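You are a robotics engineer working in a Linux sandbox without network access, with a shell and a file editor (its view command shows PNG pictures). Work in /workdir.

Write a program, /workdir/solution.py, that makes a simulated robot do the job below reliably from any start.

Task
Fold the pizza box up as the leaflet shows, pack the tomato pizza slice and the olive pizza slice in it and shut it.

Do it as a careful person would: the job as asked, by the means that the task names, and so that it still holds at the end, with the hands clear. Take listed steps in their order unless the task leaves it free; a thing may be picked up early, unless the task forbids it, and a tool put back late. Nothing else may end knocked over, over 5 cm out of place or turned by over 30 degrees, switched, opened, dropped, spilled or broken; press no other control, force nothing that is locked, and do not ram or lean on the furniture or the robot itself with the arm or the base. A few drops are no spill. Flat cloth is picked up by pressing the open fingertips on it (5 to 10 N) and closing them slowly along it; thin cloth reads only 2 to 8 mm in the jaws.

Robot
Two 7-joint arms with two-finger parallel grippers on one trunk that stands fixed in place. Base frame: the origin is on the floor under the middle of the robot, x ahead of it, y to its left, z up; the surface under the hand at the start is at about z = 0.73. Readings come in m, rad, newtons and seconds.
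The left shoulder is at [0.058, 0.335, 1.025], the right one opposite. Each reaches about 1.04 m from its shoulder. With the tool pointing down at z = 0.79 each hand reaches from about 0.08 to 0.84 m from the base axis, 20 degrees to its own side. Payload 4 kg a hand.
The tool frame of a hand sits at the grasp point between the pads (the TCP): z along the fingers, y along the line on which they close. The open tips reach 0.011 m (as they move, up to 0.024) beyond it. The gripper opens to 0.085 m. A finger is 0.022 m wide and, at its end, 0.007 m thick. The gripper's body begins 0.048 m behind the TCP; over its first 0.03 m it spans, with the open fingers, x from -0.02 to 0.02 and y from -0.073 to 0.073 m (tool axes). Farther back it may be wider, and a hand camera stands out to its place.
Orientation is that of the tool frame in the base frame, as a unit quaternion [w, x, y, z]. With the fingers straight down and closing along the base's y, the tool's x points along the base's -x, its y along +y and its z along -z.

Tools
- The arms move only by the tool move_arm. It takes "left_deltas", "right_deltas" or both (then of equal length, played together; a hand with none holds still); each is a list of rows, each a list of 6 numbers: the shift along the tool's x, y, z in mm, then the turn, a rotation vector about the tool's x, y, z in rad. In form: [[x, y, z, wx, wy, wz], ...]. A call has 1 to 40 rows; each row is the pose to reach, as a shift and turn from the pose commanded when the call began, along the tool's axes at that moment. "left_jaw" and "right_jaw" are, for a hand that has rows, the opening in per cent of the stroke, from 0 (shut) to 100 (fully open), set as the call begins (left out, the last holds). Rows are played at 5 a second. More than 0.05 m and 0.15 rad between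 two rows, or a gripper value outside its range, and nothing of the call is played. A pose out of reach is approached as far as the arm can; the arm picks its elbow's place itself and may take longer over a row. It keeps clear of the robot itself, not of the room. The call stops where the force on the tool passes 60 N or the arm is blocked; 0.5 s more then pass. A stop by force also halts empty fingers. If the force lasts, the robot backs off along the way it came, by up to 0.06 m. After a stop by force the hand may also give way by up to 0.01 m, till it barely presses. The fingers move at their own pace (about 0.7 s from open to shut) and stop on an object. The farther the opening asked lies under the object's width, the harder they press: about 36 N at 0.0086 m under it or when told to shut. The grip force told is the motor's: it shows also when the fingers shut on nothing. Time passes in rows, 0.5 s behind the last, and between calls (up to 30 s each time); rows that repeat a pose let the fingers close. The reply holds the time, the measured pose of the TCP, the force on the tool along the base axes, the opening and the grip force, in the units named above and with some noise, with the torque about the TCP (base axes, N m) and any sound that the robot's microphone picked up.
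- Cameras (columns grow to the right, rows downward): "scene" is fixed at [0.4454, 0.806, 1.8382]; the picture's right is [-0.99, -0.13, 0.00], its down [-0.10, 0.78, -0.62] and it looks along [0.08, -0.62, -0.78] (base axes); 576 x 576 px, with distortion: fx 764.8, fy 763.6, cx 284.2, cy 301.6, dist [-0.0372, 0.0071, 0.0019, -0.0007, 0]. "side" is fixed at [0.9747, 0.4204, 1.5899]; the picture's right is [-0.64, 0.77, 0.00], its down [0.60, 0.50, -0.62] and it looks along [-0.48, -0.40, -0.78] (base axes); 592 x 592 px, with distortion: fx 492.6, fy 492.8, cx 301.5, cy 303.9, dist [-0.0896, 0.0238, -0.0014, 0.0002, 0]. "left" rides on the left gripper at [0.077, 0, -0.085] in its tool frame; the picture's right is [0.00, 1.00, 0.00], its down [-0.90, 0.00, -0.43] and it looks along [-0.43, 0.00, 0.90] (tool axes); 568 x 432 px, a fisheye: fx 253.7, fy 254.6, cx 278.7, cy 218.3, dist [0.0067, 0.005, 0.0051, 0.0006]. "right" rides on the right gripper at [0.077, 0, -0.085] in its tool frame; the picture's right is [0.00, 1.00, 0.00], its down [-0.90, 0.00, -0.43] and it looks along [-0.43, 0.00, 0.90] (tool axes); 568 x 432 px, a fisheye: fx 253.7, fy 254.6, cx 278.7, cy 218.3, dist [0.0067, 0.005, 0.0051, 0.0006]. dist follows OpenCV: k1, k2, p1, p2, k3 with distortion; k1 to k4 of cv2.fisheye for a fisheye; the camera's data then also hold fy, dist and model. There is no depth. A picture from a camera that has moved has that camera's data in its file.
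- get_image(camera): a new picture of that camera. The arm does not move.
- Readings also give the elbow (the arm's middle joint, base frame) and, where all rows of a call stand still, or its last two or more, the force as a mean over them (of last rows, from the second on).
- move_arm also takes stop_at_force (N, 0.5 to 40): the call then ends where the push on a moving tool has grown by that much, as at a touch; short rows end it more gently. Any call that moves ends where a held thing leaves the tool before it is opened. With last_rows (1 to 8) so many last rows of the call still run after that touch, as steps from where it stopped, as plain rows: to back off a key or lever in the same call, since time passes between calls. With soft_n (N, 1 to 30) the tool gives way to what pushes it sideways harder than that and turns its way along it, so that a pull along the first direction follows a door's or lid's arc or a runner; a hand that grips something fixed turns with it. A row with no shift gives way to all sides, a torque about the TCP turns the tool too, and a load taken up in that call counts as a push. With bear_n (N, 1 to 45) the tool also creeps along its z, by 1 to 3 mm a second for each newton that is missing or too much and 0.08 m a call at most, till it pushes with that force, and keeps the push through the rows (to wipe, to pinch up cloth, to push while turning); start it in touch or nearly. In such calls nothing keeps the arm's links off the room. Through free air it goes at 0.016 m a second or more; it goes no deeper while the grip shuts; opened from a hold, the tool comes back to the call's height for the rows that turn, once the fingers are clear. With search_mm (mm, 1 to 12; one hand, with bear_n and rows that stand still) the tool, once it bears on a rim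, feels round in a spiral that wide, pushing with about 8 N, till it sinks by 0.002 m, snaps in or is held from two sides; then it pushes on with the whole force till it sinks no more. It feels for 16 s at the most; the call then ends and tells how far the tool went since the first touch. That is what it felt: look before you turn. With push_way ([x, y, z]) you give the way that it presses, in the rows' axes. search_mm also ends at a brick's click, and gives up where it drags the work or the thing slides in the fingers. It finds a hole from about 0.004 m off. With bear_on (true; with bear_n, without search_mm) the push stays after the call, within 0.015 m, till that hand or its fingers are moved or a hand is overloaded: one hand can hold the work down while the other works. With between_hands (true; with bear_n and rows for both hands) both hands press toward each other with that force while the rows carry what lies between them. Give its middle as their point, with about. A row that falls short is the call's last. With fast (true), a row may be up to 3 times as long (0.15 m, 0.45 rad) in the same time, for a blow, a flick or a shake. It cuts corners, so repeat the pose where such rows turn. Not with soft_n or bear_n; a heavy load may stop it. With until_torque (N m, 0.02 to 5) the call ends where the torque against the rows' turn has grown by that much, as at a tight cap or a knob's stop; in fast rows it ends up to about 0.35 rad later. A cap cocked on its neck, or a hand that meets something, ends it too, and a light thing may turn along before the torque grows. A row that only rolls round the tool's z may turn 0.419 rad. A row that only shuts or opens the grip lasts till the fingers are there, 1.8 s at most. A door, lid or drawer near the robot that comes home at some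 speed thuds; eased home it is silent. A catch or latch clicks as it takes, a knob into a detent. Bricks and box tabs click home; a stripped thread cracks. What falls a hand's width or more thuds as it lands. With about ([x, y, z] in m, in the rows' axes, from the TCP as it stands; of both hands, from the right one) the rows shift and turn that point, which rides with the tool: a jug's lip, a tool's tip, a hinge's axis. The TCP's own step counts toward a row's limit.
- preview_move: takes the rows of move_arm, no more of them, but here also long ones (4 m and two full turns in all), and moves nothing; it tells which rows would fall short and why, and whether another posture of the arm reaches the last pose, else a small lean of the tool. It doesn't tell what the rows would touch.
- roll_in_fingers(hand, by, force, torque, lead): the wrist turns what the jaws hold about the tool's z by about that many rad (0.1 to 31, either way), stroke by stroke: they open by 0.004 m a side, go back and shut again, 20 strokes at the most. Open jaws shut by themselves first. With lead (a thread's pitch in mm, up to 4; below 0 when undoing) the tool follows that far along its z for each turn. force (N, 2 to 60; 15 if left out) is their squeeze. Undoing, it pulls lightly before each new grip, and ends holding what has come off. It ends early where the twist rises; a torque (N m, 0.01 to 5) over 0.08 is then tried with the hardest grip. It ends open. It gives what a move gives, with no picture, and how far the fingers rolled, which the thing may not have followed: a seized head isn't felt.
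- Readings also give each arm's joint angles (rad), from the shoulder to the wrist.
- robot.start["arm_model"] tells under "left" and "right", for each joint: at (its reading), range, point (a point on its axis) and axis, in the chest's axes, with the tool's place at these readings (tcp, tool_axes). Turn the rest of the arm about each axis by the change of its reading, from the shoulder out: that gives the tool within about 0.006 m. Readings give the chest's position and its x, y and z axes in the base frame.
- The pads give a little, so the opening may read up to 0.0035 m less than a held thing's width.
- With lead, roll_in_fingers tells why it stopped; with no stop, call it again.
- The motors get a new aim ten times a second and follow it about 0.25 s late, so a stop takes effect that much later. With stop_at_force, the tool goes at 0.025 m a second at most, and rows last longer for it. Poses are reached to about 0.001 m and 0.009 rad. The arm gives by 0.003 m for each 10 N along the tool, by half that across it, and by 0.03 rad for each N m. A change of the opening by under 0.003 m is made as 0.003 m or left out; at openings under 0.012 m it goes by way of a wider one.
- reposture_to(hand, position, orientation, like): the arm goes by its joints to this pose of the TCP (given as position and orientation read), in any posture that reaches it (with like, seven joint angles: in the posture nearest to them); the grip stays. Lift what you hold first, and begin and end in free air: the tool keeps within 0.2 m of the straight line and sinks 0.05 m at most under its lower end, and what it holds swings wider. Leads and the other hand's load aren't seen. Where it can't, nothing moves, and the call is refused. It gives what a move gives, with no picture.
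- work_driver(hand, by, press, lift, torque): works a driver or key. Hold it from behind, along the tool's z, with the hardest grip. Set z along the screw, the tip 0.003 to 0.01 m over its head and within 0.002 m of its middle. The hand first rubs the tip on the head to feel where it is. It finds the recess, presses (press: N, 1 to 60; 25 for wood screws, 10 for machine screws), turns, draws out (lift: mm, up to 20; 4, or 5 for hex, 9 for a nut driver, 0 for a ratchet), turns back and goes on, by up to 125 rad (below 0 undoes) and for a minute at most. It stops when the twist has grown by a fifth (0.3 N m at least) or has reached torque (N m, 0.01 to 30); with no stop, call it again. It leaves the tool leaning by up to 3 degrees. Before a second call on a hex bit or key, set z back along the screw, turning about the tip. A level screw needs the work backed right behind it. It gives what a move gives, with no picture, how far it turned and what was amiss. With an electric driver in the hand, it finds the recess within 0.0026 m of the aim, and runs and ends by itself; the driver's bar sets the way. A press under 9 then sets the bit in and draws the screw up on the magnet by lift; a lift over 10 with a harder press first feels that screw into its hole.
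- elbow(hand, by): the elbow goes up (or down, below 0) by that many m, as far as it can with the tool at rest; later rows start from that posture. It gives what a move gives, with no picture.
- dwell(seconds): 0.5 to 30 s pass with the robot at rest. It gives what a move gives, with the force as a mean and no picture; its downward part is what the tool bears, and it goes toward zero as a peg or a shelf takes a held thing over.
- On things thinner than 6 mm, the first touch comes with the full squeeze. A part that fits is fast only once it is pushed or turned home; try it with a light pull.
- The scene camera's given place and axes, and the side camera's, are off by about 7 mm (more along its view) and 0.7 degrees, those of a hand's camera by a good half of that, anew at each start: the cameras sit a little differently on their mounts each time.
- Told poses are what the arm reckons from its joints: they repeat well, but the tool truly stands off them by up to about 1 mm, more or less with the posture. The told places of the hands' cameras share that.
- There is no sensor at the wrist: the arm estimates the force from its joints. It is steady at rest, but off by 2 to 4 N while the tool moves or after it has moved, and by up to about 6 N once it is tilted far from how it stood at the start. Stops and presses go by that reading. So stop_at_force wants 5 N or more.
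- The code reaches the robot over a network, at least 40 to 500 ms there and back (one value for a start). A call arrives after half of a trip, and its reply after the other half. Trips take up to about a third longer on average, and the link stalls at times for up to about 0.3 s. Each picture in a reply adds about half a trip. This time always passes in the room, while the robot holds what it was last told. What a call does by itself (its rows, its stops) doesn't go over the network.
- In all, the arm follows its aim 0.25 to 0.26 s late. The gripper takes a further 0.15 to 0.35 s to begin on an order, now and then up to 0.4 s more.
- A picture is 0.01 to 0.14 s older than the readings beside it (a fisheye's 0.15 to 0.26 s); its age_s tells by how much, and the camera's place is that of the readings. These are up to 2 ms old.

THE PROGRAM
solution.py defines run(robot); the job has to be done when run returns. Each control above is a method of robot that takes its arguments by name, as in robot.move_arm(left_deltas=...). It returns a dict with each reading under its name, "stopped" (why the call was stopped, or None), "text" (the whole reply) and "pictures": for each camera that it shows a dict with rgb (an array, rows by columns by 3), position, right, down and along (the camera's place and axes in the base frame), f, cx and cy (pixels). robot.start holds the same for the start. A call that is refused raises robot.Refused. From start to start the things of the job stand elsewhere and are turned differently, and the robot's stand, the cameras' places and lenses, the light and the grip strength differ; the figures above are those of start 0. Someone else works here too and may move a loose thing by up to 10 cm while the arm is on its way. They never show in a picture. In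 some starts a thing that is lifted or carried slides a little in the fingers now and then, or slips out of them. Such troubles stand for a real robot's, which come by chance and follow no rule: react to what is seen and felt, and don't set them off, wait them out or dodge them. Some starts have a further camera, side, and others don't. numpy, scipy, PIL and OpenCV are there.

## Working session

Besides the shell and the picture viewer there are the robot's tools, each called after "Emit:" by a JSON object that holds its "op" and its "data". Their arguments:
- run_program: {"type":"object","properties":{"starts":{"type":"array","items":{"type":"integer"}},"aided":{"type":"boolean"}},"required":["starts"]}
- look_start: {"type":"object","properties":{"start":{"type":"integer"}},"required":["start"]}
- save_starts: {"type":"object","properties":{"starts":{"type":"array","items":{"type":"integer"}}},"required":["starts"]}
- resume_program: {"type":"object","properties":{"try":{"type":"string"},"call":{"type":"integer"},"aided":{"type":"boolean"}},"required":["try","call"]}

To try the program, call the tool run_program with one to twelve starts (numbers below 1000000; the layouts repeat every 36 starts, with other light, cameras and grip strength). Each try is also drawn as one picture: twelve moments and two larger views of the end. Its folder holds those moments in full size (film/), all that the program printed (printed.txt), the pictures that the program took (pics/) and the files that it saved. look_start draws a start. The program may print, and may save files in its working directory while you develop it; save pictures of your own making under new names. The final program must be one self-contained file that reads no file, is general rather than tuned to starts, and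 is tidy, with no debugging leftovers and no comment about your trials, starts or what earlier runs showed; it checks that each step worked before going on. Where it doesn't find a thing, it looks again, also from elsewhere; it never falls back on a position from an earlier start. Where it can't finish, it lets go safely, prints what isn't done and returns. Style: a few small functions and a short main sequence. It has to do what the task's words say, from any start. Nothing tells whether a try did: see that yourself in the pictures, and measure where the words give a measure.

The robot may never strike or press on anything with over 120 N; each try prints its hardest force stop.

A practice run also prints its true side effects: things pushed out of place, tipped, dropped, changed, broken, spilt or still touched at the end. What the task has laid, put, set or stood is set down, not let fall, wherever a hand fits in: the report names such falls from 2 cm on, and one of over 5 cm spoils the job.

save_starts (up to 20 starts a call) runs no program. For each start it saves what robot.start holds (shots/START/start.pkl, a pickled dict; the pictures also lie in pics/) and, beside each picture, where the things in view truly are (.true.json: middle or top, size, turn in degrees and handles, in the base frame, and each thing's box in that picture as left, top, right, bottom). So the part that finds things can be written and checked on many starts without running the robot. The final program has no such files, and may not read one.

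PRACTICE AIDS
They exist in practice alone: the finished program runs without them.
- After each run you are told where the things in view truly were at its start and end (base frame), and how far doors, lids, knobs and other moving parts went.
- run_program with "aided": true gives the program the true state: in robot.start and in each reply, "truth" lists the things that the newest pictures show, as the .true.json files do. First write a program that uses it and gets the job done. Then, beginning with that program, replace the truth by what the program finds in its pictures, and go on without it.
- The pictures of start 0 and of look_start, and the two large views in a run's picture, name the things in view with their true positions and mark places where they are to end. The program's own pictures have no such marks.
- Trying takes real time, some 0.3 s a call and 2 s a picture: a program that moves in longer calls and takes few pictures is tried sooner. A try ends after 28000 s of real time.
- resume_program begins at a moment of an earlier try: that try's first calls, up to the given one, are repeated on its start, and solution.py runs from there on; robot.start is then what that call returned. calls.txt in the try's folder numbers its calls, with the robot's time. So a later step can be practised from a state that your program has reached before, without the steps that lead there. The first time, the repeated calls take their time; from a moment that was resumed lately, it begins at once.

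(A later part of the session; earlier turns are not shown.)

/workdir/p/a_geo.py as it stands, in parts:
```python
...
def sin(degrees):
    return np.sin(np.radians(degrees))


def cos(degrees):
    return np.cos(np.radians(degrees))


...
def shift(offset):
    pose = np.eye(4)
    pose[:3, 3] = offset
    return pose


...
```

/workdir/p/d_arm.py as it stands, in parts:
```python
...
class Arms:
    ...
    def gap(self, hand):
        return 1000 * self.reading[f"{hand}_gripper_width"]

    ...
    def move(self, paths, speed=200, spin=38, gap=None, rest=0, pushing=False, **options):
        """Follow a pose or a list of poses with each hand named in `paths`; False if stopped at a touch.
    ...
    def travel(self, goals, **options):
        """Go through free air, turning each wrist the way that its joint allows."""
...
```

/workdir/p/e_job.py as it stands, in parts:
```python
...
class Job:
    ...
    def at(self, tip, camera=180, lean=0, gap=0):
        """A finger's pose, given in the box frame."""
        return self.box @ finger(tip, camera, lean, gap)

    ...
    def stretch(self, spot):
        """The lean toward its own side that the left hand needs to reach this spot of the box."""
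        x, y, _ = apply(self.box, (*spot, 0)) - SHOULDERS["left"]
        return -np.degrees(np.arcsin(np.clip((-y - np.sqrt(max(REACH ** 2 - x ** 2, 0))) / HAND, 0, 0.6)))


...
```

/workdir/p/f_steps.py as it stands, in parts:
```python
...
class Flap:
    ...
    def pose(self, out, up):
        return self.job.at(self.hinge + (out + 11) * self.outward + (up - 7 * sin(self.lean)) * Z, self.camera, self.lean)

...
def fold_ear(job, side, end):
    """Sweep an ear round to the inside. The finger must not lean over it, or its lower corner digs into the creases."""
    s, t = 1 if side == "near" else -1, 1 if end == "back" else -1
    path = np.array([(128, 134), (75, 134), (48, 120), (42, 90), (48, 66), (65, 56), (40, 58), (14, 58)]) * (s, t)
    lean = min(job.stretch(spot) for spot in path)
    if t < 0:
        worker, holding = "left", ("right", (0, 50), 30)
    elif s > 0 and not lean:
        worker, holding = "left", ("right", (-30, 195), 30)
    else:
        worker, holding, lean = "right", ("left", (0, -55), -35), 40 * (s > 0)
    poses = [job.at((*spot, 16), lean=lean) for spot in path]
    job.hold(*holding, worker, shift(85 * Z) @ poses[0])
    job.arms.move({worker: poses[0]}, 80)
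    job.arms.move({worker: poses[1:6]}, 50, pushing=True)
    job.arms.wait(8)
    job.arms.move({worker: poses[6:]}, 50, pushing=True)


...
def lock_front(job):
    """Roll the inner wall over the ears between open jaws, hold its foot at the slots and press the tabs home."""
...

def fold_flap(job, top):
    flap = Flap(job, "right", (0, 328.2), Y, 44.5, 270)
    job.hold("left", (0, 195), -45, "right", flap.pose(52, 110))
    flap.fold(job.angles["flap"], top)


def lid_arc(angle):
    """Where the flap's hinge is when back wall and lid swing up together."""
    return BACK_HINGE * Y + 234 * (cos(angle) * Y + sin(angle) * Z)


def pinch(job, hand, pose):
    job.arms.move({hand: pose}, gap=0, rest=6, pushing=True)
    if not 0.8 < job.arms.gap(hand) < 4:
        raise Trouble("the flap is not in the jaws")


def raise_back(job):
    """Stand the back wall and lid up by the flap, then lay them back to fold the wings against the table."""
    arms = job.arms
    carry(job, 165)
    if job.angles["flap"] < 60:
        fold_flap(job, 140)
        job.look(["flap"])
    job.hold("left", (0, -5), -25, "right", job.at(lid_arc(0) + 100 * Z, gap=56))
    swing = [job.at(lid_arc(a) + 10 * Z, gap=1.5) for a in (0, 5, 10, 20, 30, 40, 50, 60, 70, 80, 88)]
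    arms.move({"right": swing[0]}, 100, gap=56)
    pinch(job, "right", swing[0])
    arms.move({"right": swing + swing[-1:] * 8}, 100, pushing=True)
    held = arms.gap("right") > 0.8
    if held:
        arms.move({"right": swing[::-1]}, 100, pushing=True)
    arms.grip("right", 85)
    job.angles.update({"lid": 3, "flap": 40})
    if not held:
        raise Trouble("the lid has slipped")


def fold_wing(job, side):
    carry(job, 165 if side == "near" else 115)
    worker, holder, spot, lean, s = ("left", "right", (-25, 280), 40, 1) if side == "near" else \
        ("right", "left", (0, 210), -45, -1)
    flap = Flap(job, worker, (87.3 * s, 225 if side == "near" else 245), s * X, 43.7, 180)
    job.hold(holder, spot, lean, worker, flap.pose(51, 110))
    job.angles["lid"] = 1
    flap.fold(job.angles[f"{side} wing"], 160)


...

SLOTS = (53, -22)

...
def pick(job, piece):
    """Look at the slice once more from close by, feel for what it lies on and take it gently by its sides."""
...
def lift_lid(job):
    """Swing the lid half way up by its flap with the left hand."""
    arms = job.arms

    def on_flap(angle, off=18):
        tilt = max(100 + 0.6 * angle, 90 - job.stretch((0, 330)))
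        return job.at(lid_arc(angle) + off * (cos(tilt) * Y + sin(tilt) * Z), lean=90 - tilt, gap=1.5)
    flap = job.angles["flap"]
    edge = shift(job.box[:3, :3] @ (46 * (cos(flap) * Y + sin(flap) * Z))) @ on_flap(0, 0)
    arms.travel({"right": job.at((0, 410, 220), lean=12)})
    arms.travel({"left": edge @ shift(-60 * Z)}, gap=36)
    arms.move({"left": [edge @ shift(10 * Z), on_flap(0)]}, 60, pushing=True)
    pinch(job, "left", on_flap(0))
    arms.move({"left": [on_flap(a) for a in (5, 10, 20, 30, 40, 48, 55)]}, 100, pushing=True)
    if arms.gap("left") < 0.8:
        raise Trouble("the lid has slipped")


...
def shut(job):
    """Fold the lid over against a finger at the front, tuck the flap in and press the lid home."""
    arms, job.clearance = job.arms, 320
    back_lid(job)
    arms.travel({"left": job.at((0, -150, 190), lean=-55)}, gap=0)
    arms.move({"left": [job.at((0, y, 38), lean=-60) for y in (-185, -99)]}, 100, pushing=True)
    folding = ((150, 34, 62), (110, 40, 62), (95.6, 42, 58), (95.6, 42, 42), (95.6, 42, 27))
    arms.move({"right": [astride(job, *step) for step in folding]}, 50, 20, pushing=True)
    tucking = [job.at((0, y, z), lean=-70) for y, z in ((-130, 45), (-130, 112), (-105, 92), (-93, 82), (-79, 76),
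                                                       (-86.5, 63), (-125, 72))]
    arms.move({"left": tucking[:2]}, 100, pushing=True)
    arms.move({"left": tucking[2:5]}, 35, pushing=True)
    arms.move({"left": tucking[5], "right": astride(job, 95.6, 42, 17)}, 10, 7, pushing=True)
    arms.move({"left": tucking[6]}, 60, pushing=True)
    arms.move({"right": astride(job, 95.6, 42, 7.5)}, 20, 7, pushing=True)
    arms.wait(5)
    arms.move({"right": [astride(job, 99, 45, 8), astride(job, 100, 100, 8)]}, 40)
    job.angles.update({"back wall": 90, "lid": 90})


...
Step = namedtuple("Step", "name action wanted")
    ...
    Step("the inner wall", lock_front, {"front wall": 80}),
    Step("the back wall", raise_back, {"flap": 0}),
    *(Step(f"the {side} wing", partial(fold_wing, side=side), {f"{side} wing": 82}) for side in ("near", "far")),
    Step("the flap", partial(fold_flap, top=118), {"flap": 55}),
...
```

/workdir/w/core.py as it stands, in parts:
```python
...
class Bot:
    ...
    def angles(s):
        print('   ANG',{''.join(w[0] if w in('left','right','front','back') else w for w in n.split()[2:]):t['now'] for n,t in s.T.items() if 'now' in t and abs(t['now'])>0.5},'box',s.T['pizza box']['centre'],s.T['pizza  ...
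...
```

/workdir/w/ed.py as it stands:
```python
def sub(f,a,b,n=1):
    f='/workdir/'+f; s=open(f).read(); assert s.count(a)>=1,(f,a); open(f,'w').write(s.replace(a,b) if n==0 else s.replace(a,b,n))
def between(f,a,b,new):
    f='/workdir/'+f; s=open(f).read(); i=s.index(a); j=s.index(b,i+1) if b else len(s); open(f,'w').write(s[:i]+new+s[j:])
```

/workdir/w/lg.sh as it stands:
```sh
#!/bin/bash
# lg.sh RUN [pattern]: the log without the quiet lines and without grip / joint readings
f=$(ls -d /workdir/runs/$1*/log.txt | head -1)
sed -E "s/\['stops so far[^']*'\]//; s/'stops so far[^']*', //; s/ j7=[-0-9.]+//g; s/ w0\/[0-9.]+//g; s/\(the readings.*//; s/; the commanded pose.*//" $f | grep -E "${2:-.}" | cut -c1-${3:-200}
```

```bash
cd /workdir; w/lg.sh 055_start64 | sed -n '/#STEP shut/,$p' | cut -c1-190; for s in 39 63; do w/lg.sh 055_start$s | sed -n '/#STEP shut/,$p' | cut -c1-190 | head -22; done
```

```text
#STEP shutting the lid call 296 t608
 297 t611 lift_lid.travel r F[1, 0, -1]  
 298 t614 lift_lid.travel l F[2, 0, 0] w36/0.0  
 299 t617 back_lid.lift_lid l F[1, -2, 3] w36/0.9 flap=49 box[343, -148, 731, 180, 0] tomato[344, -198, 740, 180, 0] olive[344, -122, 740, 180, 0] 
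 300 t620 lift_lid.pinch l F[1, 2, 14] w15/26.2 flap=62 box[344, -151, 731, 180, 0] tomato[345, -201, 740, 180, 0] 
shutting the lid: the flap is not in the jaws
 301 t624 let_go.grip l F[1, -1, 2] w35/0.1 flap=107 box[344, -191, 731, 180, 0] tomato[345, -243, 740, 180, 0] olive[344, -167, 740, 179, 0] 
 302 t626 look.lift l F[1, 2, 1] w35/0.1 r F[2, 3, 2] lid=7 flap=65 
 303 t629 look.travel l F[1, 1, 1] r F[0, 0, -2]  
-305 see lr [ 345.  -190.7  179.8] err [1.  0.2 0.3] 557 bwall 4/2 lid 5/7 
 306 t634 lift_lid.travel r F[2, 1, 2]  
 307 t638 lift_lid.travel l F[2, 1, -1] w36/0.1  
 308 t640 back_lid.lift_lid l F[2, 0, 0] w36/0.1 lid=-0 flap=111 box[345, -196, 731, 179, 0] tomato[345, -248, 740, 179, 0] olive[345, -172, 740, 178, 0] 
 309 t643 lift_lid.pinch l F[2, 0, 0] w2/20.8 flap=127 box[345, -188, 731, 179, 0] tomato[345, -239, 740, 179, 0] olive[345, -163, 740, 178, 0] 
 310 t647 back_lid.lift_lid l F[2, 0, 0] w2/20.8 bwall=18 lid=41 flap=70 box[344, -191, 736, 179, 3] tomato[345, -241, 749, 179, 3] olive[344, -165, 744, 178, 3] 
 311 t650 back_lid.travel r F[0, -1, -2] w80/0.1  
 312 t652 shut.back_lid r F[0, -2, 2] w80/0.1 bwall=22 lid=32 flap=75 box[345, -180, 738, 179, 4] tomato[345, -231, 750, 179, 4] olive[345, -155, 745, 178, 4] 
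 313 t654 back_lid.grip l F[2, 0, 0] w50/0.1 bwall=26 flap=69 fbear=82 box[345, -180, 735, 179, 2] tomato[345, -231, 746, 179, 2] 
 314 t655 shut.back_lid l F[1, 2, 0] w50/0.1 bwall=28 box[345, -180, 731, 179, 0] tomato[345, -231, 740, 179, 0] olive[345, -155, 740, 178, 0] 
 315 t658 shut.travel l F[2, 0, -1] nbear=84 
 316 t661 shut l F[4, 3, -1] bwall=35 lid=28 box[345, -188, 731, 179, 0] tomato[345, -239, 740, 179, 0] olive[345, -164, 740, 178, 0] 
 317 t666 shut r F[0, -1, 1] w80/0.1 bwall=90 lid=73 nbear=90 fbear=90 
 318 t667 shut l F[2, 0, -2]  
 319 t670 shut l F[3, 3, 2] bwall=87 lid=78 flap=103 tomato[346, -242, 740, 179, 0] 
 320 t672 shut l F[2, -1, 1] r F[0, 0, 2] w80/0.4 lid=87 flap=92 box[345, -191, 731, 180, 0] 
 321 t674 shut l F[2, 0, -1]  
 322 t676 shut r F[0, 0, 6] w81/2.5 lid=94 flap=86 
 323 t681 shut.wait l F[2, 1, -1]  
 324 t684 shut r F[2, 2, -1] w80/0.1  
 325 t685 look.lift l F[1, 2, 0] r F[4, 0, 0] w80/0.0  
 326 t689 look.travel l F[0, 1, 1] r F[2, 1, 1]  
*328 see lr [ 349.7 -192.5  179.5] err [ 4.7 -2.  -0.4] 738 bwall 89/88 lid 100/94 flap 61/86 
 329 t712 wait l F[0, 1, 1]  
 330 t713 look.lift l F[0, 1, 1] r F[2, 1, 1]  
 331 t714 look.travel l F[0, 2, 1] r F[1, 2, -1]  
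*333 see lr [ 349.1 -192.2  179.6] err [ 4.1 -1.7 -0.3] 697 bwall 89/88 lid 97/94 flap 61/86 
#END call 333 t714 {'fwall': 90, 'wtop': 82, 'iwall': 97, 'bwall': 88, 'lid': 94, 'flap': 86, 'nside': 90, 'nwing': 93, 'nbear': 90, 'nfear': 90, 'fside': 89, 'fwing': 94, 'fbear': 90, 'ffea
#STEP shutting the lid call 290 t593
 291 t596 lift_lid.travel r F[1, 1, 1]  
 292 t600 lift_lid.travel l F[0, 0, -1] w36/0.1  
 293 t603 back_lid.lift_lid l F[1, -1, 0] w36/0.2 flap=76 
 294 t606 lift_lid.pinch l F[1, 1, 1] w2/35.5 flap=100 
 295 t610 back_lid.lift_lid l F[0, 0, -1] w2/34.7 bwall=20 lid=40 flap=70 box[340, -13, 735, 180, 3] tomato[343, -65, 747, 0, 3] olive[342, 9, 744, 0, 3] 
 296 t612 back_lid.travel r F[-1, 1, 1] w80/0.1 bwall=25 lid=36 
 297 t614 shut.back_lid r F[1, 0, 1] w80/0.2 bwall=40 lid=14 flap=77 nbear=86 fbear=86 box[341, -3, 734, 179, 2] tomato[344, -57, 744, 359, 2] olive[343, 18, 742, 359, 2] 
 298 t618 back_lid.grip l F[2, 1, 0] w50/0.0 lid=19 flap=63 box[341, -4, 731, 179, 0] tomato[344, -57, 740, 359, 0] 
 299 t618 shut.back_lid l F[1, 0, 2] w50/0.0  
 300 t621 shut.travel l F[1, -1, 1]  
 301 t624 shut l F[1, 2, 1] lid=23 box[340, -10, 731, 180, 0] tomato[344, -63, 740, 0, 0] olive[343, 12, 740, 0, 0] 
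 302 t629 shut r F[2, 1, 1] w80/0.4 bwall=90 lid=67 nbear=90 fbear=90 
 303 t631 shut l F[1, 0, 0]  
 304 t634 shut l F[2, 1, 2] bwall=87 lid=72 flap=107 
 305 t636 shut l F[1, 2, 1] r F[-1, 0, 2] w80/0.3 lid=80 flap=99 
 306 t638 shut l F[0, 0, 1] flap=94 
 307 t640 shut r F[0, 3, 1] w80/0.7 lid=91 flap=88 
 308 t645 shut.wait l F[0, 0, 2]  
 309 t648 shut r F[0, 1, 0] w80/0.1  
 310 t649 look.lift l F[1, 0, 1] r F[1, 2, 0] w80/0.0  
 311 t652 look.travel l F[0, 0, 0] r F[-1, 0, 0]  
#STEP shutting the lid call 329 t698
 330 t701 lift_lid.travel r F[1, 0, 0]  
 331 t704 lift_lid.travel l F[1, -2, -2] w36/0.1  
 332 t707 back_lid.lift_lid l F[1, -3, -1] w36/0.0 flap=75 
 333 t709 lift_lid.pinch l F[0, -2, 0] w2/21.8 flap=100 
 334 t714 back_lid.lift_lid l F[4, -2, -1] w2/21.7 bwall=19 lid=42 flap=69 box[393, -16, 736, 180, 3] tomato[395, -68, 748, 180, 3] olive[395, 7, 744, 180, 3] 
 335 t716 back_lid.travel r F[2, 0, 0] w80/0.2  
 336 t719 shut.back_lid r F[3, -2, 0] w80/0.1 bwall=24 lid=28 flap=76 box[393, 1, 739, 180, 4] tomato[395, -52, 752, 180, 4] olive[395, 23, 746, 180, 4] 
 337 t721 back_lid.grip l F[2, -2, -1] w50/0.0 bwall=28 lid=34 flap=62 nbear=84 fbear=84 box[393, 1, 731, 180, 0] tomato[396, -53, 740, 180, 0] olive[395, 22, 740, 180, 0] 
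 338 t722 shut.back_lid l F[2, -3, -2] w50/0.1  
 339 t725 shut.travel l F[6, -4, 0] bwall=31 lid=29 
 340 t728 shut l F[3, 1, 1] bwall=36 box[393, -10, 731, 180, 0] tomato[396, -63, 740, 180, 0] olive[395, 11, 740, 180, 0] 
 341 t733 shut r F[2, -1, 1] w80/0.3 bwall=90 lid=69 nbear=90 fbear=90 
 342 t735 shut l F[3, -2, -3]  
 343 t738 shut l F[2, 0, 0] bwall=86 lid=74 flap=105 
 344 t740 shut l F[3, -3, 0] r F[3, -2, 1] w80/0.6 lid=81 flap=95 
 345 t742 shut l F[2, -6, 0]  
 346 t744 shut r F[2, -2, 0] w80/0.7 lid=92 flap=88 
 347 t750 shut.wait l F[3, -4, 0]  
 348 t752 shut r F[2, -2, -1] w80/0.1  
 349 t754 look.lift l F[3, -4, -1] r F[1, -1, -1] w80/0.0  
 350 t757 look.travel l F[1, -2, -3] r F[1, -1, -1]  
```

```bash
cd /workdir; python3 - <<'E'
import sys; sys.path.insert(0,'w')
from ed import *
f='p/f_steps.py'
sub(f,'(48, 66), (65, 56), (40, 58), (14, 58)]','(48, 66), (63.5, 56.5), (40, 58), (14, 58)]')
sub(f,'SLOTS = (53, -22)','SLOTS = (51, -22)')
sub(f,'job.angles.update({"lid": 3, "flap": 40})','job.angles.update({"back wall": 2, "lid": -1, "flap": 40})')
sub(f,'''    job.angles["lid"] = 1
''','')
between(f,'    def on_flap(angle, off=18)','    if arms.gap("left") < 0.8:','''    def on_flap(angle, slope=None):
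        """The jaws on the flap, which stands at `slope` or else in line with them."""
        tilt = max(100 + 0.6 * angle, 90 - job.stretch((0, 330)))
        tip = lid_arc(angle) + 21 * (cos(slope or tilt) * Y + sin(slope or tilt) * Z)
        return job.at(tip, lean=90 - tilt, gap=1.5)
    taking = on_flap(0, job.angles["flap"])
    arms.travel({"right": job.at((0, 410, 220), lean=12)})
    arms.travel({"left": taking @ shift(-85 * Z)}, gap=52)
    arms.move({"left": taking}, 60, pushing=True)
    pinch(job, "left", taking)
    arms.move({"left": [on_flap(a) for a in (5, 10, 20, 30, 40, 48, 55)]}, 100, pushing=True)
''')
sub(f,'job.angles.update({"back wall": 90, "lid": 90})','job.angles.update({"back wall": 90, "lid": 90, "flap": 88})')
sub(f,'''def fold_flap(job, top):''','''def relock_front(job):
    """Raising the back wall strains the tray, so the front may have sprung open."""
    if job.angles["front wall"] < 80:
        lock_front(job)


def fold_flap(job, top):''')
sub(f,'''    Step("the back wall", raise_back, {"flap": 0}),
''','''    Step("the back wall", raise_back, {}),
    Step("the front's lock", relock_front, {"front wall": 80}),
''')
E
python3 w/mk.py; python3 w/dry.py 28 19 2>&1 | tail -20
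```

```text
layout 28 calls 254 t 601 edge 226 board -40 [ 341. -175.  180.]
layout 19 calls 260 t 611 edge 176 board 8 [ 310. -127.  180.]
```

```bash
cd /workdir; python3 - <<'E'
import sys; sys.path.insert(0,'w')
from ed import *
sub('p/f_steps.py','Step("the back wall", raise_back, {}),','Step("the back wall", raise_back, {"flap": 0}),')
E
python3 w/mk.py
cat > w/sum.sh <<'E'
#!/bin/bash
# sum.sh RUN: troubles, repeated steps and the end state of each start
for d in /workdir/runs/$1_start*; do echo "== $(basename $d)"; sed -E "s/\['stops so far[^']*'\]//; s/'stops so far[^']*', //; s/ j7=[-0-9.]+//g; s/ w0\/[0-9.]+//g; s/\(the readings.*//; s/; the commanded pose.*//; s/'//g" $d/log.txt | grep -E '^[^ #-]|^#END' | grep -vE 'pack.pick.*as much as|heard: click, click\]|^\*.* see lr .*err \[ ?-?[0-5]\.[0-9]? +-?[0-3]\.|^\*.*confirm \[ ?-?[0-8]\.[0-9]? +-?[0-8]\.' | cut -c1-${2:-190}; done
E
chmod +x w/sum.sh
```

```text
(no output)
```

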